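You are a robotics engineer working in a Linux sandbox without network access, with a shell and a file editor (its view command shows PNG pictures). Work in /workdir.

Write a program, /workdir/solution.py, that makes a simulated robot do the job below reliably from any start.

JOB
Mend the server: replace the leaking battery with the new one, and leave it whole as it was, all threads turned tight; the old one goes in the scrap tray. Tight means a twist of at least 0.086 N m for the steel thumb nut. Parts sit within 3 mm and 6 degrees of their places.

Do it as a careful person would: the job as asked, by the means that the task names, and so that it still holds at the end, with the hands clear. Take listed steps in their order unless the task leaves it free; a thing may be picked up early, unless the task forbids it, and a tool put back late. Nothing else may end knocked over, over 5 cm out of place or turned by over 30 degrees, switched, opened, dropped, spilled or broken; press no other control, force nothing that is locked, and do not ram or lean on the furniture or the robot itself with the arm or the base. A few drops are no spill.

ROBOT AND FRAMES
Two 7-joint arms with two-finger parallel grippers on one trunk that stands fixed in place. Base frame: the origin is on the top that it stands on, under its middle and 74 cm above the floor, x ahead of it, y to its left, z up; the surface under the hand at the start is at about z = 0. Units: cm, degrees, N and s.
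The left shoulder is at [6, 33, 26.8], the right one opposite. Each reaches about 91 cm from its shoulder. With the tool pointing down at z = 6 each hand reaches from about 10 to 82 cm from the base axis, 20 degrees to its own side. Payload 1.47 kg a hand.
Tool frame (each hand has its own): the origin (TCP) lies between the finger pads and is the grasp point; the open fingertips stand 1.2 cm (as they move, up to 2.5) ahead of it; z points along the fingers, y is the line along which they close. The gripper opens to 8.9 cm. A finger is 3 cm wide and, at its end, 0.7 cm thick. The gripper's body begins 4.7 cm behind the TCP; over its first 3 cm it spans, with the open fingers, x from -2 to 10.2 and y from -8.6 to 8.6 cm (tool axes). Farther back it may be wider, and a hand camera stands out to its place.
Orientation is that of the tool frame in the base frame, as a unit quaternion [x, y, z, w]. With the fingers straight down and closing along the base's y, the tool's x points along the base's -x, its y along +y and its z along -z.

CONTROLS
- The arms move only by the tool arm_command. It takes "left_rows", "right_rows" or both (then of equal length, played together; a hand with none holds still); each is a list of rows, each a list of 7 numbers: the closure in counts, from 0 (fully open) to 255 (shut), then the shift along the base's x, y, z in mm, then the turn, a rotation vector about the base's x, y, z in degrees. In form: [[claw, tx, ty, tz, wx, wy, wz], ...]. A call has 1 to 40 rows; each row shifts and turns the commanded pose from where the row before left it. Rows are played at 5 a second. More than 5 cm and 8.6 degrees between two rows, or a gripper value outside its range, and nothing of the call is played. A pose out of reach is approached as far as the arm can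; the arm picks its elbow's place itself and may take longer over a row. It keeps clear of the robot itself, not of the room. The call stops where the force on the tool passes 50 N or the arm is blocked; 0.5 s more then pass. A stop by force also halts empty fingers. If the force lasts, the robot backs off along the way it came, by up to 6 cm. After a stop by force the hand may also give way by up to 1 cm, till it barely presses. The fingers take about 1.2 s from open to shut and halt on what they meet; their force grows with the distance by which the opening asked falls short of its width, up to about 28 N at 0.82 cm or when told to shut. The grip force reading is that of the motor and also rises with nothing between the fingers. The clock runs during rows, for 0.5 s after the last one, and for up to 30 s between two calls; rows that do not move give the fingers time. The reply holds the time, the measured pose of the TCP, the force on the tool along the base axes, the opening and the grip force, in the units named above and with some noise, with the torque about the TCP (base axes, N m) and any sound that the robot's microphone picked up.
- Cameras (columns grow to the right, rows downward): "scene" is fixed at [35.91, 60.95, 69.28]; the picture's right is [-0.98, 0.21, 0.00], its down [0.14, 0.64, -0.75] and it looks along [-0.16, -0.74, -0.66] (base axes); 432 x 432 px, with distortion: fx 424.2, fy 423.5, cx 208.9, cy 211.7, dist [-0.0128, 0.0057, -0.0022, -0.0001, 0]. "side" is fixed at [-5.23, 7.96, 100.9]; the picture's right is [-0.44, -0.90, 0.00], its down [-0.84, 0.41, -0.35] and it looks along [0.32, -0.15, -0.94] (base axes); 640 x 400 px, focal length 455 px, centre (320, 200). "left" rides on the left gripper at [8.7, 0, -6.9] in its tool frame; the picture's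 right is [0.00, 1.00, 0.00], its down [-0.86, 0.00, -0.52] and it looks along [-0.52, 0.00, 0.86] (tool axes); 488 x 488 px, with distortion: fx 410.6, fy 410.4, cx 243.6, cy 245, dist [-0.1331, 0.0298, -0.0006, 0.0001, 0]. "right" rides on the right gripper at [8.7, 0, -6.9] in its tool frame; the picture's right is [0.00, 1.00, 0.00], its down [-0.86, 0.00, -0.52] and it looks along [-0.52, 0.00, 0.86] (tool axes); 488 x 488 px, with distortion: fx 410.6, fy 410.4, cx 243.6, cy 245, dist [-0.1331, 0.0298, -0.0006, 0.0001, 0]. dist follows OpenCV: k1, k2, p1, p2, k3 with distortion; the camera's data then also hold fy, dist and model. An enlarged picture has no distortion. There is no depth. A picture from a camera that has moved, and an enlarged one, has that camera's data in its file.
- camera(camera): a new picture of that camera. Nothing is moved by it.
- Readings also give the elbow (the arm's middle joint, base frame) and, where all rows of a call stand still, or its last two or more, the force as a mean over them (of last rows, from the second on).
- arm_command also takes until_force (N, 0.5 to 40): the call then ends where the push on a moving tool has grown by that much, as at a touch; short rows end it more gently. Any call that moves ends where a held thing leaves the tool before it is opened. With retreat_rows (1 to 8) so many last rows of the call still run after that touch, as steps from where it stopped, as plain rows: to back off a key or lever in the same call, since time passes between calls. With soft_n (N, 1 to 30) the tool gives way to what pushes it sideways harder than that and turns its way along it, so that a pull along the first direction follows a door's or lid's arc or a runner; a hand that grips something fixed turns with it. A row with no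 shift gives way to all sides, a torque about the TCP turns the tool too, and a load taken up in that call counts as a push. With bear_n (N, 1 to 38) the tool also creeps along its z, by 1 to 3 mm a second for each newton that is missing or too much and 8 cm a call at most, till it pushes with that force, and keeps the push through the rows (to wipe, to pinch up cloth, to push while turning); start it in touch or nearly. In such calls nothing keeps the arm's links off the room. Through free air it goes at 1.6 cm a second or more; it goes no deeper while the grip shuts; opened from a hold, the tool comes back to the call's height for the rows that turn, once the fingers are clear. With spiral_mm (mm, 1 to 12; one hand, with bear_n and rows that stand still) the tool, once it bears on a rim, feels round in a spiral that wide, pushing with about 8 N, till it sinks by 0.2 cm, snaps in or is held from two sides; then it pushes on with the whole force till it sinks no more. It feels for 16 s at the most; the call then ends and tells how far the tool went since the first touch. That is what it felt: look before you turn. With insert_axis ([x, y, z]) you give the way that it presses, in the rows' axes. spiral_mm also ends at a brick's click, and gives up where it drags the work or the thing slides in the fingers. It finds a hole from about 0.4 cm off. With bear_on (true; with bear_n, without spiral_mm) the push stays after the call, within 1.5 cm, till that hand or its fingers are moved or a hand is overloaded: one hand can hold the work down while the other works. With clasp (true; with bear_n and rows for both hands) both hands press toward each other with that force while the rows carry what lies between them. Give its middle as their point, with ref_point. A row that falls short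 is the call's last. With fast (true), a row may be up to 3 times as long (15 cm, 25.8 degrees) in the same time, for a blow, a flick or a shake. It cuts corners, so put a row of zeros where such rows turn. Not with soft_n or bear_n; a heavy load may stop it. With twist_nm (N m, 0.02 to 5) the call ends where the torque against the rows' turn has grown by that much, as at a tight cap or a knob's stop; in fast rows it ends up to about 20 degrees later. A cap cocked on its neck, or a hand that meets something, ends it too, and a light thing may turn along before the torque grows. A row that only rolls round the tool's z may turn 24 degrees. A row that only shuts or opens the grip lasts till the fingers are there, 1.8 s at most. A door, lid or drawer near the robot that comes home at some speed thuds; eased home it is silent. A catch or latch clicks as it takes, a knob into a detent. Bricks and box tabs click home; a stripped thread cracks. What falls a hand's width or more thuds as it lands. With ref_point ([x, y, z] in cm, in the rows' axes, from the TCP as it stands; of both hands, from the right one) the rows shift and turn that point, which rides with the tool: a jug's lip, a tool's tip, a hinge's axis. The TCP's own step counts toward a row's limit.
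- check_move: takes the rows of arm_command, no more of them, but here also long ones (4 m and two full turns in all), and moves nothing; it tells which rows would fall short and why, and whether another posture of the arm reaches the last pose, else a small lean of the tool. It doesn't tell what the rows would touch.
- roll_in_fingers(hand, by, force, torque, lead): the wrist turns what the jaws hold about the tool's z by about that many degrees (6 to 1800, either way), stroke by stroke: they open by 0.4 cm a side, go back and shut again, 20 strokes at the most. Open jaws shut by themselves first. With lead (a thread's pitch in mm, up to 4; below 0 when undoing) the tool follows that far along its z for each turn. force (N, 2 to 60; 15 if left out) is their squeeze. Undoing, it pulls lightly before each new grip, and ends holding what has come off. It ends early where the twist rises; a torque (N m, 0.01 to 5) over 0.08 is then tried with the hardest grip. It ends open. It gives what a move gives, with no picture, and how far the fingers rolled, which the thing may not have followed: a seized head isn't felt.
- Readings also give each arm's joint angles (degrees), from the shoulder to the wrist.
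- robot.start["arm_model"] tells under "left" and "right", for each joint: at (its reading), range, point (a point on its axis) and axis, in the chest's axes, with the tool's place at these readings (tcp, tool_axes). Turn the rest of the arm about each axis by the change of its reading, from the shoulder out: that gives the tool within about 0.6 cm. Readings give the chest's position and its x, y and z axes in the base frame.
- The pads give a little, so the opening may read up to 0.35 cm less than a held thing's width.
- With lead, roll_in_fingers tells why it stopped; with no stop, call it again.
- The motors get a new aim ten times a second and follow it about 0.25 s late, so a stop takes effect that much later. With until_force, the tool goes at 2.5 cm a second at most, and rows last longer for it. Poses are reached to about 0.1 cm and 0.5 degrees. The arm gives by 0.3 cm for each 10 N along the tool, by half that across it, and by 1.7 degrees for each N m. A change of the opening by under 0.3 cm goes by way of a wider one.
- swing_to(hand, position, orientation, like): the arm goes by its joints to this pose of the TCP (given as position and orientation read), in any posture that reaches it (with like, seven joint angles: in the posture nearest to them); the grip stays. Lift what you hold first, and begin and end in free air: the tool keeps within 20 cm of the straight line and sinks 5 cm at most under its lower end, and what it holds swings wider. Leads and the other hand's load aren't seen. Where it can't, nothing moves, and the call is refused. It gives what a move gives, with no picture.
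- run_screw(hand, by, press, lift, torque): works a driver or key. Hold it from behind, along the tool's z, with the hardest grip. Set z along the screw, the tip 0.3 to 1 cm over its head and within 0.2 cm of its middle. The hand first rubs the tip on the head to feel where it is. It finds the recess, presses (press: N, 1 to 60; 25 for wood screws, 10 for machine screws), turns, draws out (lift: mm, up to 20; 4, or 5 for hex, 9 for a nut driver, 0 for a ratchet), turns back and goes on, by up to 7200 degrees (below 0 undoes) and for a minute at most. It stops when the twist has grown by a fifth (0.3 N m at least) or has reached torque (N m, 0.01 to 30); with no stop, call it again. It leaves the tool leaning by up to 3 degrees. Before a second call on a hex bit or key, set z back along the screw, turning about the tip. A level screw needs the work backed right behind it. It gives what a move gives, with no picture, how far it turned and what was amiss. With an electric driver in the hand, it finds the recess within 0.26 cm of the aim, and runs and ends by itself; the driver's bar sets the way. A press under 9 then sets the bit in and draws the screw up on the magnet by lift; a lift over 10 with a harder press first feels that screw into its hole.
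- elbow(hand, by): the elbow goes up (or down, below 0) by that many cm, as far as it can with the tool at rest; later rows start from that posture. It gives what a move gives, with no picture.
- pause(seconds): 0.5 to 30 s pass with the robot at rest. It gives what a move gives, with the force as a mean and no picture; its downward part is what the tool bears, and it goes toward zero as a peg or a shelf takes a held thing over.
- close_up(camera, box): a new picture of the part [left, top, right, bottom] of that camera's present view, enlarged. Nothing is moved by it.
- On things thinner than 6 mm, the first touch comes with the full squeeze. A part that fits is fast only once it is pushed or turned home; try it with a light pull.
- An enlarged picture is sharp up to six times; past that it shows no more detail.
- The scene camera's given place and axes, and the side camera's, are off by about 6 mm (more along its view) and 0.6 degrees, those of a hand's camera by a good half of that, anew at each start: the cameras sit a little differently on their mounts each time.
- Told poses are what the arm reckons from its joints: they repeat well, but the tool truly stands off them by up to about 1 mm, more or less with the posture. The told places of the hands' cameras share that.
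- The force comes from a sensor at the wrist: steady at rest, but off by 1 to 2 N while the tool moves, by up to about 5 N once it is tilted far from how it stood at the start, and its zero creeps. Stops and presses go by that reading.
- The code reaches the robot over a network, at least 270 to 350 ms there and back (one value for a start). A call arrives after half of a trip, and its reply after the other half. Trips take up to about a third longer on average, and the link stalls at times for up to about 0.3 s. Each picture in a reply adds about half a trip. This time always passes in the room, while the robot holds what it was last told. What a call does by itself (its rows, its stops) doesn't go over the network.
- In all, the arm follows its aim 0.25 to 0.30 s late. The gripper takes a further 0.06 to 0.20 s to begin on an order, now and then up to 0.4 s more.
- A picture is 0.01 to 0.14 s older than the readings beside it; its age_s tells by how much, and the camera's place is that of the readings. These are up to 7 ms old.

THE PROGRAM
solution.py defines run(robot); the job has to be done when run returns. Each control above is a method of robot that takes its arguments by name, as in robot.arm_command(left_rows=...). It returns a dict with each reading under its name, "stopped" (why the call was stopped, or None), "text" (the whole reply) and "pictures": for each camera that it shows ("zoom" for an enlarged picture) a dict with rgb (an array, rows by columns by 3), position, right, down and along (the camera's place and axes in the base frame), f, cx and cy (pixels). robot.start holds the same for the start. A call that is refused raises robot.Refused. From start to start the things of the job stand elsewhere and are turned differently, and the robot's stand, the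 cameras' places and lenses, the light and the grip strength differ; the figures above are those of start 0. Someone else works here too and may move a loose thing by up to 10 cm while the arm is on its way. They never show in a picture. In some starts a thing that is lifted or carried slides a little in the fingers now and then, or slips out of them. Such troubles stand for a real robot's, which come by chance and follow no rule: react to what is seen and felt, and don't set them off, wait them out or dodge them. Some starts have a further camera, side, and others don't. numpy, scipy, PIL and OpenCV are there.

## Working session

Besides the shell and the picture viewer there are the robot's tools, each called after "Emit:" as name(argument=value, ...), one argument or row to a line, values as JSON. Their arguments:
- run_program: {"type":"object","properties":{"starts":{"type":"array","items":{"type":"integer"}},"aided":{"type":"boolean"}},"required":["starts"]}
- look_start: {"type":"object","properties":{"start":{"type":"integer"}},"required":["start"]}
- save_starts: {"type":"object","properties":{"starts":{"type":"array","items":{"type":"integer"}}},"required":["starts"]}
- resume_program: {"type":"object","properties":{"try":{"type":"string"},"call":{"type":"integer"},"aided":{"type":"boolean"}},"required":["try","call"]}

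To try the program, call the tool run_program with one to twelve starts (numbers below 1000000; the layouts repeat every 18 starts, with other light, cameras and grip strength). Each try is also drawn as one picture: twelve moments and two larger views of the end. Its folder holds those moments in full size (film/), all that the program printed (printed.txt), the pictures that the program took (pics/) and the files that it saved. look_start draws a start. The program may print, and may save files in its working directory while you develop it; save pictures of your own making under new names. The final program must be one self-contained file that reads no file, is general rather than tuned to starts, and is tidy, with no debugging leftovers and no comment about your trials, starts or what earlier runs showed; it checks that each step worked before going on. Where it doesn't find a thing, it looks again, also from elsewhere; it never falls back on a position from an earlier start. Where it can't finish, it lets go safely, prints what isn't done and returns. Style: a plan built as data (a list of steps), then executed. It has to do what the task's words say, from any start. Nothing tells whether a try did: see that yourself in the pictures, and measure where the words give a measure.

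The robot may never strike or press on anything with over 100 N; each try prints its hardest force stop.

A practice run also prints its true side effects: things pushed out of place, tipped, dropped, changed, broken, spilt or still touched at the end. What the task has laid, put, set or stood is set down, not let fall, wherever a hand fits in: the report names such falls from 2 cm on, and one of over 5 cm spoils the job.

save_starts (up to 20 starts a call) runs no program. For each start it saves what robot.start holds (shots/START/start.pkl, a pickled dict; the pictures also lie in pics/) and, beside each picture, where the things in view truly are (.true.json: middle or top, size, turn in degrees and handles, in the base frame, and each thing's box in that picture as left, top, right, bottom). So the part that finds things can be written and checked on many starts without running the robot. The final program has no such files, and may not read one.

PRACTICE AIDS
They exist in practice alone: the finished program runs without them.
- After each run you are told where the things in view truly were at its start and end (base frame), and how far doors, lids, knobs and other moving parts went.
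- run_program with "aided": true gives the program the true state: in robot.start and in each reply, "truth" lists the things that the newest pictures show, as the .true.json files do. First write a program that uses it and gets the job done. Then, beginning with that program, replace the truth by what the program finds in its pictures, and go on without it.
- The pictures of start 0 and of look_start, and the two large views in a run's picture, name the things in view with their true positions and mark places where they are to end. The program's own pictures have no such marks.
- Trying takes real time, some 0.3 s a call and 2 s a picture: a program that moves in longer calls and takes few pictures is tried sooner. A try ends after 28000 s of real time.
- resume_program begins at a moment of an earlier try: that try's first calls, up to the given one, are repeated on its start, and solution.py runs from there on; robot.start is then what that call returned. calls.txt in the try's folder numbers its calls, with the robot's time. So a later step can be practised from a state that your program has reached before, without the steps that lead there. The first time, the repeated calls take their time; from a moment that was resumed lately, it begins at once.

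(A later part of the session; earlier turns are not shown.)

```bash
cd /workdir/dev; cat src/3_see.py src/3b_locate.py
```

```text
# ---------------------------------------------------------------------------- seeing

FAINT_EDGE = 0.05
ON_BENCH = (1, 1, 0.03, 0.1, 0.1, 5)
IN_FINGERS = (0.03, 0.03, 0.003, 0.1, 0.03, 0.4)
LEVEL = (1, 1, 1, 0.1, 0.1, 5)
ANY_WAY = (1, 1, 1, 10, 10, 10)
MOUNT_SLACK = (0.4, 0.4, 0.4, 0.4, 0.4, 0.4)

# Colours by greenness, warmth and lightness, all three on a log scale.
COLOURS = {
    "mat": lambda g, w, light: (abs(g - 0.16) < 0.08) & (abs(w - 0.03) < 0.1) & (light > 3.7),
    "wood": lambda g, w, light: (abs(g - 0.115) < 0.065) & (abs(w - 0.31) < 0.15) & (light > 4.2),
    "pale": lambda g, w, light: (abs(g - 0.02) < 0.055) & (abs(w - 0.03) < 0.11) & (light > 4.75),
    "grey": lambda g, w, light: (abs(g - 0.02) < 0.055) & (abs(w - 0.03) < 0.11) & (light > 4.1),
    "dark": lambda g, w, light: light < 4.45,
    "dim": lambda g, w, light: cv2.morphologyEx(light, cv2.MORPH_BLACKHAT, np.ones((21, 21))) > 0.1,
    "purple": lambda g, w, light: (g < -0.07) & (w < 0.08),
    "green": lambda g, w, light: (g > 0.21) & (w < 0.05) & (w > -g),
    "orange": lambda g, w, light: (w > 0.18) & (g < 0.55 * w * w) & (g > -0.28 * w),
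    "brown": lambda g, w, light: (w > 0.14) & (g > 0),
    "red": lambda g, w, light: (w > 0.22) & (g < -0.22 * w),
    "blue": lambda g, w, light: (w < -0.11) & (abs(g) < -0.55 * w),
}


class View:
    """One picture with its camera. Screens are clouds of points round what hides a part of it."""

    def __init__(self, picture, mount=np.eye(4)):
        self.rgb = np.asarray(picture["rgb"], np.float32)
        axes = np.array([picture["right"], picture["down"], picture["along"]], float).T
        self.told = frame(Rotation.from_matrix(axes).as_matrix(), picture["position"])
        self.mount = mount
        self.focal = np.array([picture["f"], picture.get("fy", picture["f"])], float)
        self.centre = np.array([picture["cx"], picture["cy"]], float)
        self.lens = np.array(picture.get("dist", np.zeros(5)), float)
        self.clear = np.pad(np.ones(np.subtract(self.rgb.shape[:2], 6), np.float32), 3)

    @property
    def pose(self):
        return self.told @ self.mount

    @cached_property
    def tone(self):
        return np.log(cv2.GaussianBlur(self.rgb, (0, 0), 0.7) + 60)

    @cached_property
    def grain(self):
        """At each pixel, the normal of the edge there with its angle doubled; zero off edges."""
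        dx, dy = (cv2.Sobel(self.tone, -1, *order) / 8 for order in ((1, 0), (0, 1)))
        doubled = np.dstack([(dx * dx - dy * dy).sum(2), 2 * (dx * dy).sum(2)])
        strength = (dx * dx + dy * dy).sum(2, keepdims=True)
        return cv2.GaussianBlur(doubled / (strength + FAINT_EDGE ** 2), (0, 0), 1.2)

    def colour(self, name):
        if name.startswith("not "):
            return 1 - self.colour(name[4:])
        red, green, blue = cv2.split(np.log(cv2.GaussianBlur(self.rgb, (0, 0), 1.2) + 10))
        mask = COLOURS[name](green - (red + blue) / 2, (red - blue) / 2, (red + green + blue) / 3)
        return mask.astype(np.float32)

    def project(self, points, pose=None):
        pose = self.pose if pose is None else pose
        local = (points - pose[:3, 3]) @ pose[:3, :3]
        depth = np.maximum(local[..., 2], 1e-3)
        x, y = (local[..., 0] / depth).clip(-9, 9), (local[..., 1] / depth).clip(-9, 9)
        k1, k2, p1, p2, k3 = self.lens
        r2 = np.minimum(x * x + y * y, 1.2)
        radial = 1 + r2 * (k1 + r2 * (k2 + r2 * k3))
        bent = np.stack([x * radial + 2 * p1 * x * y + p2 * (r2 + 2 * x * x),
                         y * radial + 2 * p2 * x * y + p1 * (r2 + 2 * y * y)], -1)
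        return self.centre + self.focal * bent

    def mask(self, corners, margin):
        """Rule out the pixels covered by a convex body right in front of the camera."""
        hull = cv2.convexHull(self.project(corners).round().astype(np.int32))
        cv2.fillConvexPoly(self.clear, hull, 0)
        cv2.polylines(self.clear, [hull], True, 0, 2 * margin)

    def shows(self, points, bodies=()):
        """Which points are in the picture and behind none of the (pose, prisms) pairs."""
        shown = sample(self.clear, self.project(points)) > 0.99
        for pose, prisms in bodies:
            local, eye = apply(inv(pose), points), (inv(pose) @ self.pose)[:3, 3]
            for prism in prisms:
                shown[shown] = ~prism.hides(local[shown], eye)
        return shown

    def outline(self, pose, prisms, others=()):
        """Points on a shape's outlines (in its frame), their weights, pixels and normals."""
        edges = np.concatenate([prism.edges for prism in prisms])
        sight = (inv(pose) @ self.pose)[:3, 3] - edges[:, :3]
        sight /= norm(sight, axis=1)[:, None]
        turning = ((sight * edges[:, 6:9]).sum(1) > 0) != ((sight * edges[:, 9:12]).sum(1) > 0)
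        edges = edges[turning & (np.abs((sight * edges[:, 3:6]).sum(1)) < 0.96)]
        edges = edges[self.shows(apply(pose, edges[:, :3]), [(pose, prisms), *others])]
        pixels = self.project(apply(pose, edges[:, :3]))
        along = self.project(apply(pose, edges[:, :3] + 0.01 * edges[:, 3:6])) - pixels
        along /= norm(along, axis=1)[:, None] + 1e-12
        return edges[:, :3], edges[:, 12], pixels, along[:, ::-1] * (1, -1)

    def nearest_edges(self, pixels, normals, reach):
        """For each pixel, the likeliest edge along its normal, and how clear that edge is."""
        offsets = around(reach + 1.5, 0.5)
        line = pixels[:, None] + offsets[:, None] * normals[:, None]
        line = line.clip(2, np.array(self.rgb.shape[1::-1]) - 3.0)
        sideways = (normals[:, ::-1] * (1, -1))[:, None]
        profile = sum(sample(self.tone, line + step * sideways) for step in (-1.3, 0, 1.3)) / 3
        slope = norm(profile[:, 2:] - profile[:, :-2], axis=2)
        before, here, after, offsets = slope[:, :-2], slope[:, 1:-1], slope[:, 2:], offsets[2:-2]
        clarity = ((here >= before) & (here > after)) * here ** 2 / (here ** 2 + FAINT_EDGE ** 2)
        best = (clarity * here ** 0.3 * np.exp(-1.5 * (offsets / reach) ** 2)).argmax(1)
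        at = np.arange(len(best)), best
        bend = np.minimum(before[at] - 2 * here[at] + after[at], -1e-9)
        offset = offsets[best] + (0.25 * (before[at] - after[at]) / bend).clip(-0.25, 0.25)
        return pixels + offset[:, None] * normals, clarity[at]


def sightings(views, thing, centre, radius):
    """Upright poses near the centre at which the views show the thing's colours, best first."""
    kind, seat = thing.face
    pitch = min(0.5, kind.size[0] / 12)
    steps = around(radius + kind.size[0], pitch)
    plane = grid(steps + centre[0], steps + centre[1], [seat[2, 3]]).reshape(len(steps), -1, 3)
    charts = []
    for colour, points in kind.patches:
        hits, looks = 0, 1e-3
        for view in views:
            layers = np.dstack([view.colour(colour) * view.clear, view.clear])
            seen = sample(layers, view.project(plane + UP * points[0, 2]))
            hits, looks = hits + seen[..., 0], looks + seen[..., 1]
        charts.append(hits / looks)
    best, best_yaw = np.zeros(plane.shape[:2]), np.zeros(plane.shape[:2])
    for yaw in [0] if kind.round else range(0, 360, 6):
        score = 1
        for chart, (_, points) in zip(charts, kind.patches):
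            cells = np.round(apply(spin(yaw), points)[:, :2] / pitch).astype(int)
            half = np.abs(cells).max()
            kernel = np.zeros((2 * half + 1, 2 * half + 1), np.float32)
            np.add.at(kernel, tuple((cells + half).T), 1 / len(cells))
            score = score * cv2.filter2D(chart, -1, kernel, borderType=cv2.BORDER_CONSTANT)
        best_yaw[score > best] = yaw
        best = np.maximum(best, score)
    peaks = np.argwhere((best == ndimage.maximum_filter(best, 13)) & (best > 0.06))
    peaks = sorted(map(tuple, peaks), key=lambda cell: -best[cell])
    return [upright(*plane[cell][:2], 0, best_yaw[cell]) for cell in peaks]


def best_trial(views, prisms, pose, trials, others=()):
    """Of some trial poses close to the given one, that which has most edges under its outlines."""
    trials, score = np.array(trials), 0
    for view in views:
        points, weights, _, normals = view.outline(pose, prisms, others)
        x, y = normals.T
        grain = sample(view.grain, view.project(apply(trials, points)))
        score = score + (grain * np.c_[x * x - y * y, 2 * x * y]).sum(2) @ weights
    return trials[score.argmax()]


def fit(views, prisms, pose, slack, others=(), pivot=np.eye(4), reaches=(5, 4, 3, 2, 2)):
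    """Lay a shape's outlines on the edges in the views; gives its pose and the share that agrees.

    slack is how far each of the six freedoms about the pivot may stray. With six more numbers,
    the mount of the views' camera is solved for as well.
    """
    home, unpivot, slack = pose @ pivot, inv(pivot), np.array(slack, float)
    state = np.r_[np.zeros(6), untwist(views[0].mount)][:len(slack)]

    def placed(trial):
        for view in views if len(trial) > 6 else ():
            view.mount = twist(trial[6:])
        return home @ twist(trial[:6]) @ unpivot

    def misses(trial_pose):
        return np.concatenate([((view.project(apply(trial_pose, points)) - found) * normals).sum(1)
                               for view, points, found, normals in matches])

    for reach in reaches:
        matches, weights, clarity = [], [], []
        for view in views:
            points, weight, pixels, normals = view.outline(pose, prisms, others)
            found, clear = view.nearest_edges(pixels, normals, reach)
            matches.append((view, points, found, normals))
            weights, clarity = np.r_[weights, weight], np.r_[clarity, clear]
        if len(weights) < 20:
            return pose, 0.0
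        miss = misses(pose)
        rates = np.array([misses(placed(state + nudge)) - miss
                          for nudge in np.eye(len(state)) * 1e-3]).T / 1e-3
        change = np.zeros(len(state))
        for tolerance in (0.6 * reach, 0.4 * reach, 0.3 * reach, 0.3 * reach):
            trust = weights * clarity / (1 + ((miss + rates @ change) / tolerance) ** 2) ** 2
            change = -np.linalg.solve(rates.T * trust @ rates + np.diag(slack ** -2.0),
                                      rates.T @ (trust * miss) + state / slack ** 2)
        state = state + change
        pose = placed(state)
    agreement = np.sqrt(clarity) * np.exp(-((miss + rates @ change) / 1.3) ** 2)
    bearing = weights * rates[:, :2].T ** 2
    return pose, (bearing @ agreement / bearing.sum(1)).min()


def match(views, thing, pose, reach, slack=ON_BENCH):
    """The exact pose of a thing that stands about there, and the share of it that agrees."""
    pitch = 3.5 * min(norm(view.pose[:3, 3] - pose[:3, 3]) / view.focal[0] for view in views)
    turns = [0] if thing.kind.round else around(6, np.degrees(2 * pitch / thing.kind.size[0]))
    nudges = grid(around(reach, pitch), around(reach, pitch), [0], turns)
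    pose = upright(*pose[:2, 3], 0, yaw_of(pose))
    pose = best_trial(views, thing.prisms, pose, pose @ upright(*nudges.T))
    return fit(views, thing.prisms, pose, slack)


def colour_share(views, thing, pose, patch, unseen):
    """How much of a patch on a thing at this pose has its colour; unseen if it is out of sight."""
    colour, points = patch
    points, bodies = apply(pose @ thing.face[1], points), [(pose, thing.prisms)]
    seen = np.concatenate([sample(view.colour(colour), view.project(points[view.shows(points, bodies)]))
                           for view in views])
    return seen.mean() if len(seen) > len(points) / 6 else unseen


def likeness(views, thing, pose):
    return colour_share(views, thing, pose, thing.face[0].patches[0], 0.0)


def settle_facing(views, thing):
    """Tell front from back in close views of a thing, unless that is known already."""
    if not thing.examined:
        thing.place = max(thing.place, thing.place @ spin(180), key=lambda pose: sum(
            colour_share(views, thing, pose, mark, 0.35) for mark in FRONT_MARKS.get(thing.face[0], ())))
        thing.examined = True


def inside(bodies, points):
    """How deep the points lie in any of the (pose, prisms) pairs; negative outside."""
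    return np.max([prism.depth(local) for pose, prisms in bodies
                   for local in [apply(inv(pose), points)] for prism in prisms], axis=0)


class Search:
    """The search for a fallen thing that may lie any way up, among other (pose, prisms) pairs.

    Many poses climb toward more evidence by random steps; the best few are then fitted.
    """

    def __init__(self, views, kind, others):
        self.views, self.kind, self.others = views, kind, others
        self.random = np.random.default_rng(int(views[-1].rgb.sum()))
        edges = np.concatenate([prism.edges for prism in kind.prisms])
        self.edges = self.random.permutation(edges)[:200]
        self.colours = {(view, colour): view.colour(colour) for view in views for colour, _ in kind.skins}

    def evidence(self, view, poses, blur):
        """How well a view bears out each of the poses, by outlines and by colours."""
        points, along, *normals, weights = np.split(self.edges, (3, 6, 9, 12), axis=1)
        eyes = apply(inv(poses), [view.pose[:3, 3]])[:, 0]
        turning = np.not_equal(*(eyes @ normal.T > (points * normal).sum(1) for normal in normals))
        pixels = view.project(apply(poses, points))
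        x, y = np.moveaxis(view.project(apply(poses, points + 0.1 * along)) - pixels, -1, 0)
        grain = sample(cv2.GaussianBlur(view.grain, (0, 0), blur), pixels) * np.hypot(1, blur / 2)
        support = (grain[..., 0] * (y * y - x * x) - grain[..., 1] * 2 * x * y) / (x * x + y * y + 1e-9)
        score = np.ravel(turning * support @ weights / (turning @ weights + 0.1 * weights.sum()))
        sizes = [np.sqrt(norm(skin[:, 3:], axis=1).sum()) for _, skin in self.kind.skins]
        for (colour, skin), size in zip(self.kind.skins, sizes):
            areas = (eyes @ skin[:, 3:].T).clip(0) / norm(eyes, axis=1)[:, None]
            chart = cv2.GaussianBlur((self.colours[view, colour] - 0.4) * view.clear, (0, 0), blur)
            seen = sample(chart, view.project(apply(poses, skin[:, :3])))
            score += 3 * (areas * seen).sum(1) / size / sum(sizes)
        return score

    def scores(self, poses, blur):
        """The evidence for each pose in the views that show its place, if there is room for it."""
        middles = (poses @ self.kind.middle)[:, :3, 3]
        total, looks = np.zeros(len(poses)), 1.0
        for view in self.views:
            shown = view.shows(middles + UP * self.kind.size[2] / 2, self.others)
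            for batch in np.array_split(np.flatnonzero(shown), shown.sum() // 500 + 1):
                total[batch] += self.evidence(view, poses[batch], blur)
            looks = looks + shown
        return total / looks * (inside(self.others, middles) < 0.15 * self.kind.size.min())

    def rested(self, poses):
        """A nut's poses, moved down or up until it lies on the bench or on a thing's broad top."""
        if not self.kind.round:
            return poses
        middles, floor = (poses @ self.kind.middle)[..., :3, 3], 0
        for pose, prisms in self.others:
            for prism in prisms:
                if np.ptp(prism.outline, axis=0).min() > 3 and prism.high > prism.low:
                    over = prism.depth(apply(inv(pose), middles) * (1, 1, 0) + UP * prism.high) > -0.01
                    floor = np.maximum(floor, over * prism.high)
        return upright(0, 0, floor - apply(poses, self.kind.corners)[..., 2].min(-1), 0) @ poses

    def seeds(self, places, count=8000):
        """Poses to start from, over those places of the bench where something shows."""
        kind, random = self.kind, self.random
        if kind.round:
            x, y = np.repeat(places, 8, axis=0).T + random.uniform(-0.5, 0.5, (2, 8 * len(places)))
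            points = (self.rested(upright(x, y, 0, 0)) @ kind.middle)[:, :3, 3]
            charts = [view.colour("not mat") * view.colour("not wood") for view in self.views]
            angles = np.c_[random.uniform(0, 360, count), random.choice((0, 90, 90, 90, 180), count)]
            turns = Rotation.from_euler("ZX", angles, degrees=True)
        else:
            points = np.concatenate([np.c_[places, np.full(len(places), z)] for z in span(0.5, 11.5, 1)])
            charts = [self.colours[view, kind.skins[0][0]] for view in self.views]
            turns = Rotation.random(count, random_state=random)
        shown = np.array([view.shows(points, self.others) for view in self.views])
        hits = [sample(cv2.blur(chart, (15, 15)), view.project(points))
                for view, chart in zip(self.views, charts)]
        odds = ((shown * hits).sum(0) / (shown.sum(0) + 1)) ** 4 + 1e-9
        poses = upright(*random.choice(points, count, p=odds / odds.sum()).T, 0)
        poses[:, :3, :3] = turns.as_matrix()
        return self.rested(poses @ inv(kind.middle))

    def best(self, poses, count, blur):
        """The best of the poses that are unlike each other."""
        kept, scale = np.zeros((0, 4, 4)), (0, 0, 2, 2) if self.kind.round else (3, 3, 3, 1)
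        for pose in poses[np.argsort(-self.scores(poses, blur))]:
            if len(kept) < count and (np.abs((kept - pose) * scale).max((1, 2)) > 1).all():
                kept = np.r_[kept, [pose]]
        return kept

    def climb(self, poses, stride, blur):
        """Move each pose by the best of some random steps. A round thing only turns on the spot."""
        kind, shape = self.kind, (1500 // len(poses), len(poses), 6)
        steps = self.random.normal(0, stride, shape) * (self.random.random(shape) < 0.5)
        steps[0] = 0
        turns = steps[..., 3:] * 2.5 / np.sqrt(kind.size @ kind.size - kind.size ** 2)
        if kind.round:
            turns = turns[..., :1] * poses[:, 2, :3]
        moves = upright(*np.moveaxis(steps, -1, 0)[:3], 0)
        moves[..., :3, :3] = Rotation.from_rotvec(turns.reshape(-1, 3)).as_matrix().reshape(*shape[:2], 3, 3)
        trials = self.rested(poses @ kind.middle @ moves @ inv(kind.middle))
        scores = self.scores(trials.reshape(-1, 4, 4), blur).reshape(shape[:2])
        return trials[scores.argmax(0), range(len(poses))]

    def run(self, places, guesses=()):
        """The thing's pose, and the share of its outlines that agrees."""
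        kind = self.kind
        flips = np.array([kind.middle @ np.diag([x, y, x * y, 1]) @ inv(kind.middle)
                          for x in (1, -1) for y in (1, -1)])
        poses, stride = self.seeds(places), 0.4 * np.sqrt(kind.size[0])
        for count, blur, variants in ((60, 4, 1), (24, 2.5, 1), (4, 1.5, 4)):
            poses = self.rested(np.concatenate(self.best(poses, count, blur)[:, None] @ flips[:variants]))
            for _ in range(4):
                poses, stride = self.climb(poses, stride, blur), 0.82 * stride
        found = [fit(self.views, kind.prisms, pose, ON_BENCH if kind.round else ANY_WAY, self.others,
                     kind.middle @ frame(pose[:3, :3].T))
                 for pose in [*self.best(poses, 6, 1), *guesses]]
        poses, shares = map(np.array, zip(*found))
        return found[(self.scores(self.rested(poses), 1) * np.sqrt(shares)).argmax()]
```

```bash
cd /workdir/dev; cat src/4_arm.py
```

```text
# ---------------------------------------------------------------------------- moving

WIDE_OPEN = 8.9
HIGH = 33.0
EASY_REACH = 42.0
MAX_ROWS = 40
TOUCH = 3.0
UPPER_ARM, FOREARM = 29.8, 35.1
WRIST_OUT, WRIST_UP = 7.6, -2.1
PARKED = np.array([15, -5, 0, 50, 0, 40, 0])


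def finger_corners(opening):
    """Corners of convex pieces that enclose the fingers, in the tool's frame."""
    tip, inner = fingertip(opening), opening / 2
    levels = [grid((-half, half), (inner, inner + thickness), [tip - back])
              for half, thickness, back in ((1.3, 0.8, 0), (1.6, 1.6, 3.5), (1.8, 3.2, 6))]
    return [np.r_[lower, upper] * (1, side, 1)
            for side in (-1, 1) for lower, upper in zip(levels, levels[1:])]


def hand_points(opening):
    """Points on the underside of the fingers, the gripper's body and the camera."""
    body = grid(span(-3, 3, 3), span(-opening / 2 - 4.2, opening / 2 + 4.2, 3), [-4.5])
    return np.concatenate([*finger_corners(opening), body, grid((5.5, 8, 10.5), (-2, 0, 2), [-4.7])])


class Arm:
    """One arm: its readings, the pose it was last sent to (aim), and what its fingers hold."""

    def __init__(self, robot, side):
        self.robot, self.side = robot, side
        self.model = {key: np.array(value) for key, value in robot.start["arm_model"][side].items()}
        self.chest = shift(*robot.start["chest position"])
        self.base = apply(self.chest, self.model["point"])[0, :2]
        self.inward = -np.sign(self.base[1])
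        self.read(robot.start)
        self.aim, self.sightings = self.tool, 1
        self.camera = inv(self.tool) @ View(robot.start["pictures"][side]).told
        self.mount, self.calibrated = np.eye(4), False
        self.closure, self.parked = 0, False
        self.load, self.held = None, None

    def read(self, reply):
        def reading(name):
            return np.array(reply[f"{self.side}_{name}"], float)

        self.tool = frame(Rotation.from_quat(reading("orientation")).as_matrix(), reading("position"))
        self.joints, self.opening = reading("joint angles"), float(reading("gripper_width"))
        self.force, self.torque = reading("contact_force"), reading("torque")
        return reply

    def forward(self, joints):
        """The tool's pose at these joint angles, and the joints' places and axes."""
        pose, places, axes = self.chest, [], []
        for point, axis, angle in zip(self.model["point"], self.model["axis"],
                                      joints - self.model["at"]):
            places.append(apply(pose, [point])[0])
            axes.append(pose[:3, :3] @ axis)
            pose = pose @ twist([*point, *axis / norm(axis) * angle]) @ shift(*-point)
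        tool = pose @ frame(self.model["tool_axes"].T, self.model["tcp"])
        return tool, np.array(places), np.array(axes)

    def posture(self, pose, joints):
        """Joint angles near the given ones that reach the pose, with the forearm's roll kept."""
        joints = np.array(joints, float)
        for _ in range(60):
            tool, places, axes = self.forward(joints)
            miss = gap(tool, pose) * np.repeat([1, np.radians(20)], 3)
            rates = np.r_[np.cross(axes, tool[:3, 3] - places).T, 20 * axes.T]
            rates[:, 4] = 0
            change = np.degrees(rates.T @ np.linalg.solve(rates @ rates.T + 0.5 * np.eye(6), miss))
            joints += change / max(1, np.abs(change).max() / 10)
        return joints

    def swing(self, pose, joints):
        reply = self.read(self.robot.swing_to(
            hand=self.side, position=pose[:3, 3].tolist(), like=[float(a) for a in joints],
            orientation=Rotation.from_matrix(pose[:3, :3]).as_quat().tolist()))
        self.aim, self.sightings, self.parked = self.tool, 1, False
        if reply["stopped"]:
            raise Setback(f"the {self.side} arm met something")

    def park(self):
        """Raise the arm out of the other one's way."""
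        if not self.parked:
            self.swing(self.forward(PARKED)[0], PARKED)
            self.parked = True

    def rows(self, poses):
        steps = map(gap, [self.aim, *poses], poses)
        return {f"{self.side}_rows": [[self.closure, *np.r_[10 * step[:3], step[3:]].round(4).tolist()]
                                      for step in steps]}

    def play(self, poses, **stops):
        """Pass through the poses, one to a row; True if one of the given stops ended it."""
        for first in range(0, len(poses), MAX_ROWS):
            batch = poses[first:first + MAX_ROWS]
            reply = self.read(self.robot.arm_command(**self.rows(batch), **stops))
            short = not reply["stopped"] and not near(self.tool, batch[-1], 1.5, 8)
            if reply["stopped"] or short or "out of reach" in reply["text"]:
                self.aim, self.sightings = self.tool, 1
            else:
                self.aim = batch[-1]
            if self.load:
                self.load.place = self.tool @ self.held
                if self.opening < self.load.kind.width / 2:
                    part, self.load = self.load, None
                    part.lost, part.examined = True, False
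                    raise Setback(f"the {part.name} slipped out of the fingers")
            if short or reply["stopped"] and not stops:
                raise Setback(f"the {self.side} arm did not get there")
            if reply["stopped"]:
                return True
        return False

    def line(self, *poses, pace=3.5):
        """Poses, a row apart, along straight lines from the aim through the given ones."""
        path = []
        for start, end in zip([self.aim, *poses], poses):
            step = gap(start, end)
            count = int(max(norm(step[:3]) / pace, norm(step[3:]) / 8.2)) + 1
            path += [stepped(start, step * (i + 1) / count) for i in range(count)]
        return path

    def go(self, *poses, pace=3.5, **stops):
        return self.play(self.line(*poses, pace=pace), **stops)

    def settle(self, pose):
        """Come to rest at a pose in free air, learning where the arm is truly being sent."""
        for _ in range(3):
            self.go(pose, pose, pace=1.5)
            miss = gap(self.aim, self.tool)
            self.sightings += 1
            self.aim = stepped(self.aim, miss / min(self.sightings, 3))
            if norm(miss[:2]) < 0.06 and norm(miss[3:]) < 0.4:
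                break
        self.go(pose)

    def roll(self, opening, angle, rise=0.0, **stops):
        """Set the fingers, then turn the tool about its own axis, anticlockwise from above."""
        self.set_fingers(opening)
        turns = shift(z=rise) @ self.aim @ spin(-span(0, angle, 23.9))
        return self.play([self.aim, *turns], **stops)

    def feel_round(self, radius):
        """Spiral out and in again with a light push, so that the load slips into its guides."""
        angles = np.radians(span(0, 1440, 45))
        radii = np.interp(angles, angles[[0, -6, -1]], (0, radius, 0))
        poses = upright(radii * np.cos(angles), radii * np.sin(angles), 0, 0) @ self.aim
        self.read(self.robot.arm_command(**self.rows(list(poses)), bear_n=TOUCH + 1))
        self.aim, self.sightings = self.tool, 1
        self.play([self.aim])

    def set_fingers(self, opening):
        """The opening for the rows to come."""
        self.closure = int(np.clip(round((8.98 - opening) / 0.0355), 0, 255)) if opening else 255

    def fingers(self, opening):
        self.set_fingers(opening)
        self.play([self.aim])

    def reaches(self, path):
        path = path[:-1][::len(path) // MAX_ROWS + 1] + path[-1:]
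        return "fall short" not in self.robot.check_move(**self.rows(path[-MAX_ROWS:]))["text"]

    def picture(self):
        """A view from the hand's camera with the fingers ruled out."""
        view = View(self.robot.camera(camera=self.side)["pictures"][self.side], self.mount)
        self.tool = view.told @ inv(self.camera)
        for corners in finger_corners(self.opening):
            view.mask(apply(self.tool, corners), 3 if self.calibrated else 20)
        return view


class Stance:
    """An arm with its wrist one way round: plain reaches far, flipped reaches close to its base.

    flip is 0 for the plain wrist, and 1 or -1 for the way the forearm is rolled to flip it. A pose
    is given by its radius and bearing from the arm's base, its height, and the turn of the hand
    from the middle of the wrist's range.
    """

    def __init__(self, arm, flip):
        self.arm, self.flip, self.flipped = arm, flip, flip != 0
        self.nearest, self.turning_radius = (14.0, 24.0) if flip else (23.5, 30.5)
        self.balks = []

    def polar(self, poses):
        x, y = poses[..., 0, 3] - self.arm.base[0], poses[..., 1, 3] - self.arm.base[1]
        bearing = np.degrees(np.arctan2(y, x))
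        turn = wrap(yaw_of(poses) - bearing - 180 * self.flipped)
        return np.hypot(x, y), bearing, poses[..., 2, 3], turn

    def pose(self, radius, bearing, height, turn):
        return (upright(*self.arm.base, 0, bearing)
                @ hanging(radius, 0, height, turn + 180 * self.flipped))

    @property
    def gate(self):
        """A pose high over the middle of the bench, where the arm has room to change posture."""
        return self.pose(37 if self.flipped else EASY_REACH, 45 * self.arm.inward, HIGH, 0)

    def swing(self, pose):
        """Take up this stance at the pose, with the elbow up."""
        shoulder = self.polar(pose)[1] * self.arm.inward
        flip = self.flip
        guess = ([shoulder - 15 * flip, 15, 25 * flip, 80, 165 * flip, -85, 0] if flip
                 else [shoulder, 0, 0, 100, 0, 80, 0])
        self.arm.swing(pose, self.arm.posture(pose, guess))

    def strain(self, poses, right_limit):
        """Zero for poses that the arm reaches with ease, infinite for those out of its reach."""
        radius, bearing, height, turn = self.polar(poses)
        out = radius + (WRIST_OUT if self.flipped else -WRIST_OUT)
        up = WRIST_UP + np.array([height, np.full_like(height, HIGH)])
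        stretch, bearing = np.hypot(out, up), np.radians(bearing)
        bend = (UPPER_ARM ** 2 + stretch ** 2 - FOREARM ** 2) / (2 * UPPER_ARM * stretch)
        elbow = UPPER_ARM * np.cos(np.arctan2(up, out) + np.arccos(np.clip(bend, -1, 1)))
        sway = 28 if self.flipped else np.maximum(0.3 * elbow, -1.5 * elbow)
        elbow_y = self.arm.base[1] + np.maximum(elbow * np.sin(bearing) - sway, -28).min(0)
        heading = np.stack([np.cos(bearing), np.sin(bearing)], -1)
        past_trunk = self.arm.base + heading * np.clip(-heading @ self.arm.base, 0, out)[..., None]
        hand = apply(poses, [(0, 0, 0), self.arm.camera[:3, 3]])[..., :2]
        from_own, from_other = (norm(hand - self.arm.base * (1, side), axis=-1).min(-1) for side in (1, -1))
        shoulder_left = 3 * radius - 15 + self.flip * self.arm.inward * np.degrees(bearing)
        margins = np.array([(radius - self.nearest) / 5, (62.5 - stretch[0]) / 6, (156 - abs(turn)) / 25,
                            (elbow_y - right_limit) / 2, (norm(past_trunk, axis=-1) - 10) / 4,
                            (from_own - 12) / 3, (from_other - 13) / 4, shoulder_left / 25])
        strain = np.where(margins.min(0) < 0, np.inf, ((1 - margins).clip(0) ** 2).sum(0))
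        for balk in self.balks:
            alike = ((norm(poses[..., :2, 3] - balk[:2, 3], axis=-1) < 4)
                     & (abs(wrap(yaw_of(poses) - yaw_of(balk))) < 30))
            strain = strain + 10 * alike
        return strain

    def route(self, start, end):
        """Poses at height zero that lead from one place to another, round the arm's own base."""
        first, last = np.array(self.polar(start)), np.array(self.polar(end))
        turning = abs(last[3] - first[3])
        least = max(min(first[0], last[0], EASY_REACH), self.turning_radius if turning > 25 else 0)
        length = norm(end[:2, 3] - start[:2, 3])
        count = int(max(length / 3, abs((last - first)[[1, 3]].sum()) / 8)) + 1
        _, bearings, _, turns = np.linspace(first, last, count + 1).T
        radii = norm(np.linspace(start[:2, 3], end[:2, 3], count + 1) - self.arm.base, axis=1)
        path = self.pose(np.maximum(radii, least), bearings, 0, turns)
        return np.array([at_height(start, 0), *path, at_height(end, 0)])


class Bench:
    """How high the things that are no part of the job may stand over each square cm of the bench.

    A column is free from the lowest level up at which a camera has looked through it at bare bench.
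    """

    CORNER, CELLS, LEVELS = np.array([-15, -100]), (96, 181), np.array([0, 2, 4, 7, 10, 14, 18, 23])
    UNSEEN = 28.0

    def __init__(self, arms):
        self.places = grid(*map(np.arange, self.CELLS)).reshape(*self.CELLS, 2) + self.CORNER
        self.heights = np.full(self.CELLS, self.UNSEEN)
        self.mat = np.zeros(self.CELLS, bool)
        self.trunk = 14.0 * (norm(self.places / (7, 10), axis=2) < 1)
        self.columns = 40.0 * sum(norm(self.places - arm.base, axis=2) < 5.5 for arm in arms)

    def carve(self, view):
        mat = view.colour("mat")
        bare = cv2.blur(np.dstack([np.maximum(mat, view.colour("wood")), mat])
                        * view.clear[..., None], (9, 9))
        for level in self.LEVELS:
            pixels = view.project(np.dstack([self.places, np.full(self.CELLS, level)]))
            free = sample(bare, pixels) > 0.85
            self.heights[free[..., 0] & (self.heights > level)] = level
            if level == 0:
                self.mat |= free[..., 1]

    def under(self, thing, margin):
        local = (self.places - thing.pose[:2, 3]) @ thing.pose[:2, :2]
        return (np.abs(local) < thing.kind.size[:2] / 2 + margin).all(2)

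    def is_open(self, pose):
        """Whether there is bare bench round a place."""
        return (self.heights[norm(self.places - pose[:2, 3], axis=2) < 12] == 0).sum() > 130

    def relief(self, things):
        """The heights with the given things added."""
        return np.max([self.heights, self.trunk,
                       *(thing.height * self.under(thing, 0.5) for thing in things)], axis=0)

    def lookup(self, chart, points):
        cells = np.round(points[..., :2] - self.CORNER).astype(int).clip(0, np.subtract(self.CELLS, 1))
        return chart[cells[..., 0], cells[..., 1]]

    def overlap(self, relief, poses, points, margin):
        """How deep the points dip into the relief, widened by the margin, at each pose."""
        points = apply(poses, points)
        widened = ndimage.maximum_filter(relief, 2 * margin + 1)
        return (self.lookup(widened, points) - points[..., 2]).max(-1)

    @property
    def right_limit(self):
        """The y up to which an elbow is surely clear of the wall at the bench's right end."""
        ahead, ys = abs(self.places[:, 0, 0] - 30) < 15, self.places[0, :, 1]
        bench_end = ys[(self.heights[ahead] == 0).mean(0) > 0.6].min(initial=0)
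        mat_end = ys[self.mat[ahead].mean(0) > 0.3].min(initial=0)
        return min(max(bench_end + 12, mat_end - 12), -35.5)
```

```bash
cd /workdir/dev; sed -n 1,330p src/5_job.py
```

```text
# ---------------------------------------------------------------------------- the job

AGREES = 0.42
FINGER_ROOM = 1.4
GENTLE_PACE = 0.15
SEATED = 0.25
TIGHT = 0.14
SWEEP_STEP = 10.0
BEARING_DOWN = 0.18
NUT_OPENING = NUT.width + 0.9

PARTS = [
    ("server", BASE, None),
    ("scrap tray", TRAY, None),
    ("new battery", NEW_BATTERY, shift(z=1)),
    ("leaking battery", OLD_BATTERY, shift(z=1)),
    ("battery clamp", CLAMP, shift(z=1)),
    ("main board", MAIN_BOARD, shift(z=3.8)),
    ("drive board", DRIVE_BOARD, shift(z=6)),
    ("cover", COVER, shift(z=1)),
    ("left nut", NUT, shift(-ROD_X, 0, 7.8)),
    ("right nut", NUT, shift(ROD_X, 0, 7.8)),
]

Choice = namedtuple("Choice", "cost stance grip goal")


class Job:
    def __init__(self, robot):
        self.robot = robot
        self.arms = [Arm(robot, side) for side in ("right", "left")]
        self.stances = [Stance(arm, flip) for flip in (0, 1, -1) for arm in self.arms]
        self.stance, self.view = None, None
        self.bench = Bench(self.arms)
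        self.parts = {name: Part(name, kind, seat) for name, kind, seat in PARTS}
        self.server, self.tray, self.spare, *built_in = self.parts.values()
        for part in built_in:
            part.join(self.server)

    @property
    def arm(self):
        return self.stance.arm

    # ---- getting about

    def standing(self, *but):
        return [part for part in self.parts.values() if part.place is not None and not part.host
                and part is not self.arm.load and part not in but]

    def relief(self, *but):
        return self.bench.relief(self.standing(*but))

    def envelope(self):
        points = hand_points(self.arm.opening)
        if self.arm.load:
            points = np.r_[points, apply(self.arm.held, self.arm.load.kind.footprint)]
        return points

    def hover(self, pose):
        """The lowest pose over the given one that is clear of everything."""
        return shift(z=max(self.bench.overlap(self.relief(), pose, self.envelope(), 1) + 1.5, 2)) @ pose

    def awkwardness(self, stance, poses, opening, relief, lift=0.0):
        """The cost of working at these poses: strain on the arm, and things in the hand's way."""
        limit = self.bench.right_limit
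        strain = np.maximum(stance.strain(poses, limit), stance.strain(shift(z=lift) @ poses, limit))
        relief, points = np.maximum(relief, self.bench.columns), hand_points(opening)
        return (strain + 20 * (self.bench.overlap(relief, poses, points, 0)).clip(0, 2)
                + (self.bench.overlap(relief, poses, points, 2)).clip(0, 1))

    def way_to(self, pose):
        """The poses that lead there, a row apart, over whatever stands between."""
        arm = self.arm
        route = self.stance.route(arm.aim, pose)
        needed = np.minimum(self.bench.overlap(self.relief(), route, self.envelope(), 1) + 1.5, HIGH)
        if arm.load:
            needed = ndimage.maximum_filter1d(needed, 3)
            needed[[0, -1]] = np.maximum(needed[[0, -1]], (arm.aim[2, 3], pose[2, 3]))
            steps = np.arange(len(route))
            route[:, 2, 3] = (needed - 2.5 * abs(steps - steps[:, None])).max(1)
        else:
            route[:, 2, 3] = np.maximum(np.linspace(arm.aim[2, 3], pose[2, 3], len(route)), needed.max())
        return arm.line(*route, pose)

    def travel(self, pose):
        path = self.way_to(pose)
        self.require(path)
        self.arm.play(path)

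    def require(self, path):
        if not self.arm.reaches(path):
            self.stance.balks.append(path[-1])
            raise Setback(f"the {self.arm.side} arm cannot reach there")

    def adopt(self, stance):
        if stance is not self.stance:
            self.travel(self.stance.gate)
            if stance.arm is not self.arm:
                self.arm.park()
            stance.swing(stance.gate)
            self.stance = stance

    def change_cost(self, stance):
        return 0.8 * (stance is not self.stance) + 0.5 * (not stance.arm.calibrated) + 2.5 * stance.flipped

    # ---- looking

    def view_from(self, pose):
        arm = self.arm
        if not arm.load:
            arm.set_fingers(WIDE_OPEN)
        self.travel(pose)
        self.view = arm.picture()
        if arm.load:
            for prism in arm.load.prisms:
                self.view.mask(apply(arm.tool @ arm.held, prism.corners), 6)
        self.bench.carve(self.view)
        return self.view

    def panorama(self):
        """Views of the whole bench from high up, with both hands."""
        views = []
        for stance in self.stances[:2]:
            self.adopt(stance)
            for radius, bearing, way in ((EASY_REACH, 45, -1), (36, 5, 1)):
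                bearing, way = bearing * self.arm.inward, way * self.arm.inward
                for pose in stance.pose(radius, bearing, HIGH, way * around(110, 55)):
                    if np.isfinite(stance.strain(pose, self.bench.right_limit)):
                        views.append(self.view_from(pose))
        return views

    def ring(self, stance, thing, height, ahead):
        """The poses round a thing, facing it from above, that a stance can take, in their order."""
        poses = hanging(*thing.pose[:2, 3], height, np.arange(0, 360, 15)) @ shift(x=ahead)
        bearing = stance.polar(thing.pose)[1]
        poses = np.array([spin(bearing) @ shift(x=out) @ spin(-bearing) @ poses for out in (0, -4, 4, -8, 8)])
        usable = ((self.awkwardness(stance, poses, WIDE_OPEN, self.relief()) < 3)
                  & (self.bench.overlap(self.relief(), poses, self.envelope(), 2) < -1.5))
        poses = poses[usable.argmax(0), range(poses.shape[1])][usable.any(0)]
        return sorted(poses, key=lambda pose: stance.polar(pose)[3])

    def views_from(self, poses, count):
        """Views from so many of the poses, spread evenly, as far as the arm gets to them."""
        views = []
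        for index in np.unique(np.linspace(0, len(poses) - 1, min(count, len(poses))).round()):
            if self.arm.reaches(self.way_to(poses[int(index)])):
                views.append(self.view_from(poses[int(index)]))
        return views

    def recognise(self, views, thing, centre, radius):
        """Find a thing in the views and note its place; False if it is not there."""
        twins = [part.pose for part in self.standing(thing) if part.kind is thing.kind]
        guesses = [guess for guess in sightings(views, thing, centre, radius)
                   if self.bench.is_open(guess) and not any(near(guess, twin, 1.5, 180) for twin in twins)]
        found = []
        for guess in guesses[:4]:
            top = apply(guess, thing.kind.footprint + UP * thing.height)
            ranked = sorted(views, key=lambda view: -view.shows(top).mean() ** 2
                            / norm(view.pose[:3, 3] - guess[:3, 3]))
            found += [match([view], thing, guess, 1.2) for view in ranked[:3]]
        pose, share = max(found, key=lambda result: result[1], default=(None, 0))
        if share < AGREES:
            return False
        if thing.place is not None and abs(wrap(yaw_of(pose) - yaw_of(thing.place))) > 90:
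            pose = pose @ spin(180)
        thing.place, thing.lost = pose, False
        return True

    def find(self, thing):
        """Look for a thing round where it was, and failing that, all over the bench."""
        stances = [self.stance] if self.arm.load else self.stances
        self.adopt(max(stances, key=lambda stance: min(len(self.ring(stance, thing, 27, 7)), 6)
                       - self.change_cost(stance)))
        views = self.views_from(self.ring(self.stance, thing, 27, 7), 4)
        if views and self.recognise(views, thing, thing.pose[:2, 3], 15):
            return
        if self.arm.load:
            self.lay_aside(self.arm.load)
        if not self.recognise(self.panorama(), thing, thing.pose[:2, 3], 45):
            raise Setback(f"the {thing.name} is nowhere to be seen")

    def vantage(self, thing, pose):
        """A pose near the given one from which the camera sees the thing past fingers and load."""
        arm = self.arm
        offsets = grid((0, -3, -6, -9, 3, 6), (0, -4, 4, -8, 8, -12, 12), (0, -3, -7))
        poses = self.hover(pose) @ upright(*offsets.T, 0)
        sight = View(self.robot.start["pictures"][arm.side], arm.mount)
        sight.told = arm.camera
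        for corners in finger_corners(arm.opening if arm.load else WIDE_OPEN):
            sight.mask(corners, 6)
        for prism in arm.load.prisms if arm.load else ():
            sight.mask(apply(arm.held, prism.corners), 6)
        points = apply(thing.pose, np.concatenate([prism.edges[::7, :3] for prism in thing.prisms]))
        clear = cv2.blur(sight.clear, (41, 41), borderType=cv2.BORDER_CONSTANT)
        shown = sample(clear, sight.project(apply(inv(poses), points))).mean(1)
        relief = self.relief()
        cost = (0.1 * self.awkwardness(self.stance, poses, arm.opening, relief) - shown
                + 0.1 * (self.bench.overlap(relief, poses, self.envelope(), 1) + 1.4).clip(0)
                + 0.012 * norm(offsets, axis=1))
        return self.hover(shift(z=-2) @ poses[cost.argmin()])

    def inspect(self, thing, pose):
        """Measure where exactly a thing stands, from near the pose at which it is to be worked on."""
        views = [self.view_from(self.vantage(thing, pose))]
        found, share = match(views, thing, thing.pose, 0.8 if thing.examined else 1.6)
        if share < AGREES or likeness(views, thing, found) < 0.15:
            thing.lost = True
            raise Setback(f"the {thing.name} is not where it was")
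        thing.place = found
        settle_facing(views, thing)

    def calibrate(self, thing):
        """Learn how the camera truly sits on the hand, from views all round a thing."""
        arm = self.arm
        if arm.calibrated:
            return
        views = (self.views_from(self.ring(self.stance, thing, thing.height + 13, 7), 3)
                 + self.views_from(self.ring(self.stance, thing, thing.height + 4, -1)[::-1], 4))
        alone = [match([view], thing, thing.pose, 1.5, LEVEL) for view in views]
        views = [view for view, (_, share) in zip(views, alone) if share > 0.3]
        poses = [pose for pose, share in alone if share > 0.3]
        if len(views) >= 4:
            rows = np.concatenate([np.c_[np.eye(3, 2), -view.told[:3, :3]] for view in views])
            solved = np.linalg.lstsq(rows, np.ravel([pose[:3, 3] for pose in poses]), rcond=0.05)[0]
            for view in views:
                view.mount = shift(*solved[2:])
            pose = upright(*solved[:2], 0, yaw_of(poses[-1]))
            pose, share = fit(views, thing.prisms, pose, (1, 1, 0.001, 0.1, 0.1, 5, *MOUNT_SLACK),
                              reaches=(9, 7, 5, 4, 3, 2, 2))
            if share > AGREES:
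                thing.place = pose
                settle_facing(views, thing)
                arm.mount, arm.calibrated = views[0].mount, True
                return
        thing.lost = True
        raise Setback(f"the views of the {thing.name} do not agree")

    def measure_hold(self):
        """See how the load sits in the fingers: it may have sunk or tipped between them."""
        arm, part = self.arm, self.arm.load
        views = [arm.picture()]
        before = arm.tool @ arm.held
        pinch = arm.tool @ shift(z=fingertip(arm.opening) - 0.5)
        pivot = inv(before) @ pinch
        found = [fit(views, part.prisms, before, IN_FINGERS, pivot=pivot)]
        for tips in [[0]] if part.kind.round else [[0], around(20, 15 / part.kind.size[0])]:
            slides = grid([0], [0], span(-0.3, 1.2, 0.06), [0], tips, [0])
            guess = best_trial(views, part.prisms, before,
                               [pinch @ twist(slide) @ inv(pivot) for slide in slides])
            if not any(near(guess @ pivot, pose @ pivot, 0.14, 2.5) for pose, _ in [(before, 0), *found]):
                pose, share = fit(views, part.prisms, guess, IN_FINGERS, pivot=pivot)
                found.append((pose, share - 0.08 * (len(tips) > 1)))
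        pose, _ = max(found, key=lambda fitted: fitted[1] - abs((inv(pinch) @ fitted[0] @ pivot)[0, 3]))
        arm.held = inv(arm.tool) @ pose

    # ---- choosing

    def spots(self, part):
        """Free places on the bench for a part, and what speaks against each."""
        relief = np.maximum(self.relief(part), self.bench.columns)
        free = ndimage.distance_transform_edt(relief == 0)
        centre = self.server.pose[:2, 3]
        x, y, yaw = grid(span(4, 52, 2), centre[1] + around(44, 2), range(0, 360, 30)).T
        poses = upright(x, y, 0, yaw)[y > self.bench.right_limit + 3]
        room = self.bench.lookup(free, apply(poses, part.kind.footprint)).min(1)
        wanted = 12 if part.height > 5 else 6
        cost = 0.3 * (wanted - room).clip(0) + 0.06 * norm(poses[:, :2, 3] - centre, axis=1)
        return poses[room >= 3], cost[room >= 3]

    def options(self, part, poses, host):
        """For each stance and grip, the cost of handling the part at each of the poses."""
        arm, relief = self.arm, self.relief(part, host)
        lift = part.kind.entry + 2 if host is self.server else 9
        ways = itertools.product(self.stances, part.kind.grips)
        return [(stance, grip, self.awkwardness(stance, poses @ grip, part.kind.width + FINGER_ROOM,
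                                                relief, max(lift, 5)))
                for stance, grip in ([(self.stance, inv(arm.held))] if arm.load is part else ways)]

    def choose(self, part, goals, costs, host=None):
        """The least awkward way to take the part from where it is to one of the goals."""
        taking = self.options(part, part.pose, part.host)
        choices = [Choice(np.inf, None, None, None)]
        for (stance, grip, take), (_, _, put) in zip(taking, self.options(part, goals, host)):
            total = costs + put + (0 if self.arm.load is part else take + self.change_cost(stance))
            if len(total):
                choices.append(Choice(total.min(), stance, grip, goals[total.argmin()]))
        return min(choices, key=lambda choice: choice.cost)

    def fetch(self, part, goals, costs, host=None):
        """Take a part up so that it can be put at one of the goals, and tell which.

        If no single grip serves for that, the part is first set down where another one does.
        """
        choice = self.choose(part, goals, costs, host)
        if choice.cost > 9 and host:
            load, self.arm.load = self.arm.load, None
            spots, spot_costs = self.spots(part)
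            onward = np.min([take + put.min() for (_, _, take), (_, _, put) in
                             zip(self.options(part, spots, None), self.options(part, goals, host))], 0)
            self.arm.load = load
            relay = self.choose(part, spots, spot_costs + onward + 5)
            if relay.cost < choice.cost:
                self.pick(part, relay)
                self.set_down(part, relay.goal)
                choice = self.choose(part, goals, costs, host)
        if not choice.stance:
            raise Setback(f"no arm can bring the {part.name} to its place")
        self.pick(part, choice)
        return choice.goal

    # ---- handling

    def grasp(self, part, pose):
        arm = self.arm
        arm.set_fingers(part.kind.width + FINGER_ROOM)
        self.travel(self.hover(pose))
        self.require(arm.line(pose))
        arm.settle(at_height(pose, part.pose[2, 3] + part.height + 3))
        if arm.go(pose, pace=0.4, until_force=2 * TOUCH):
            raise Setback(f"the fingers met something on their way to the {part.name}")
        arm.fingers(0)
        if abs(arm.opening - part.kind.width) > 0.35:
            raise Setback(f"the fingers missed the {part.name}")

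    def pick(self, part, choice):
        if self.arm.load is part:
            return
        self.adopt(choice.stance)
        arm, host, before = self.arm, part.host, part.pose
        self.calibrate(host or part)
```

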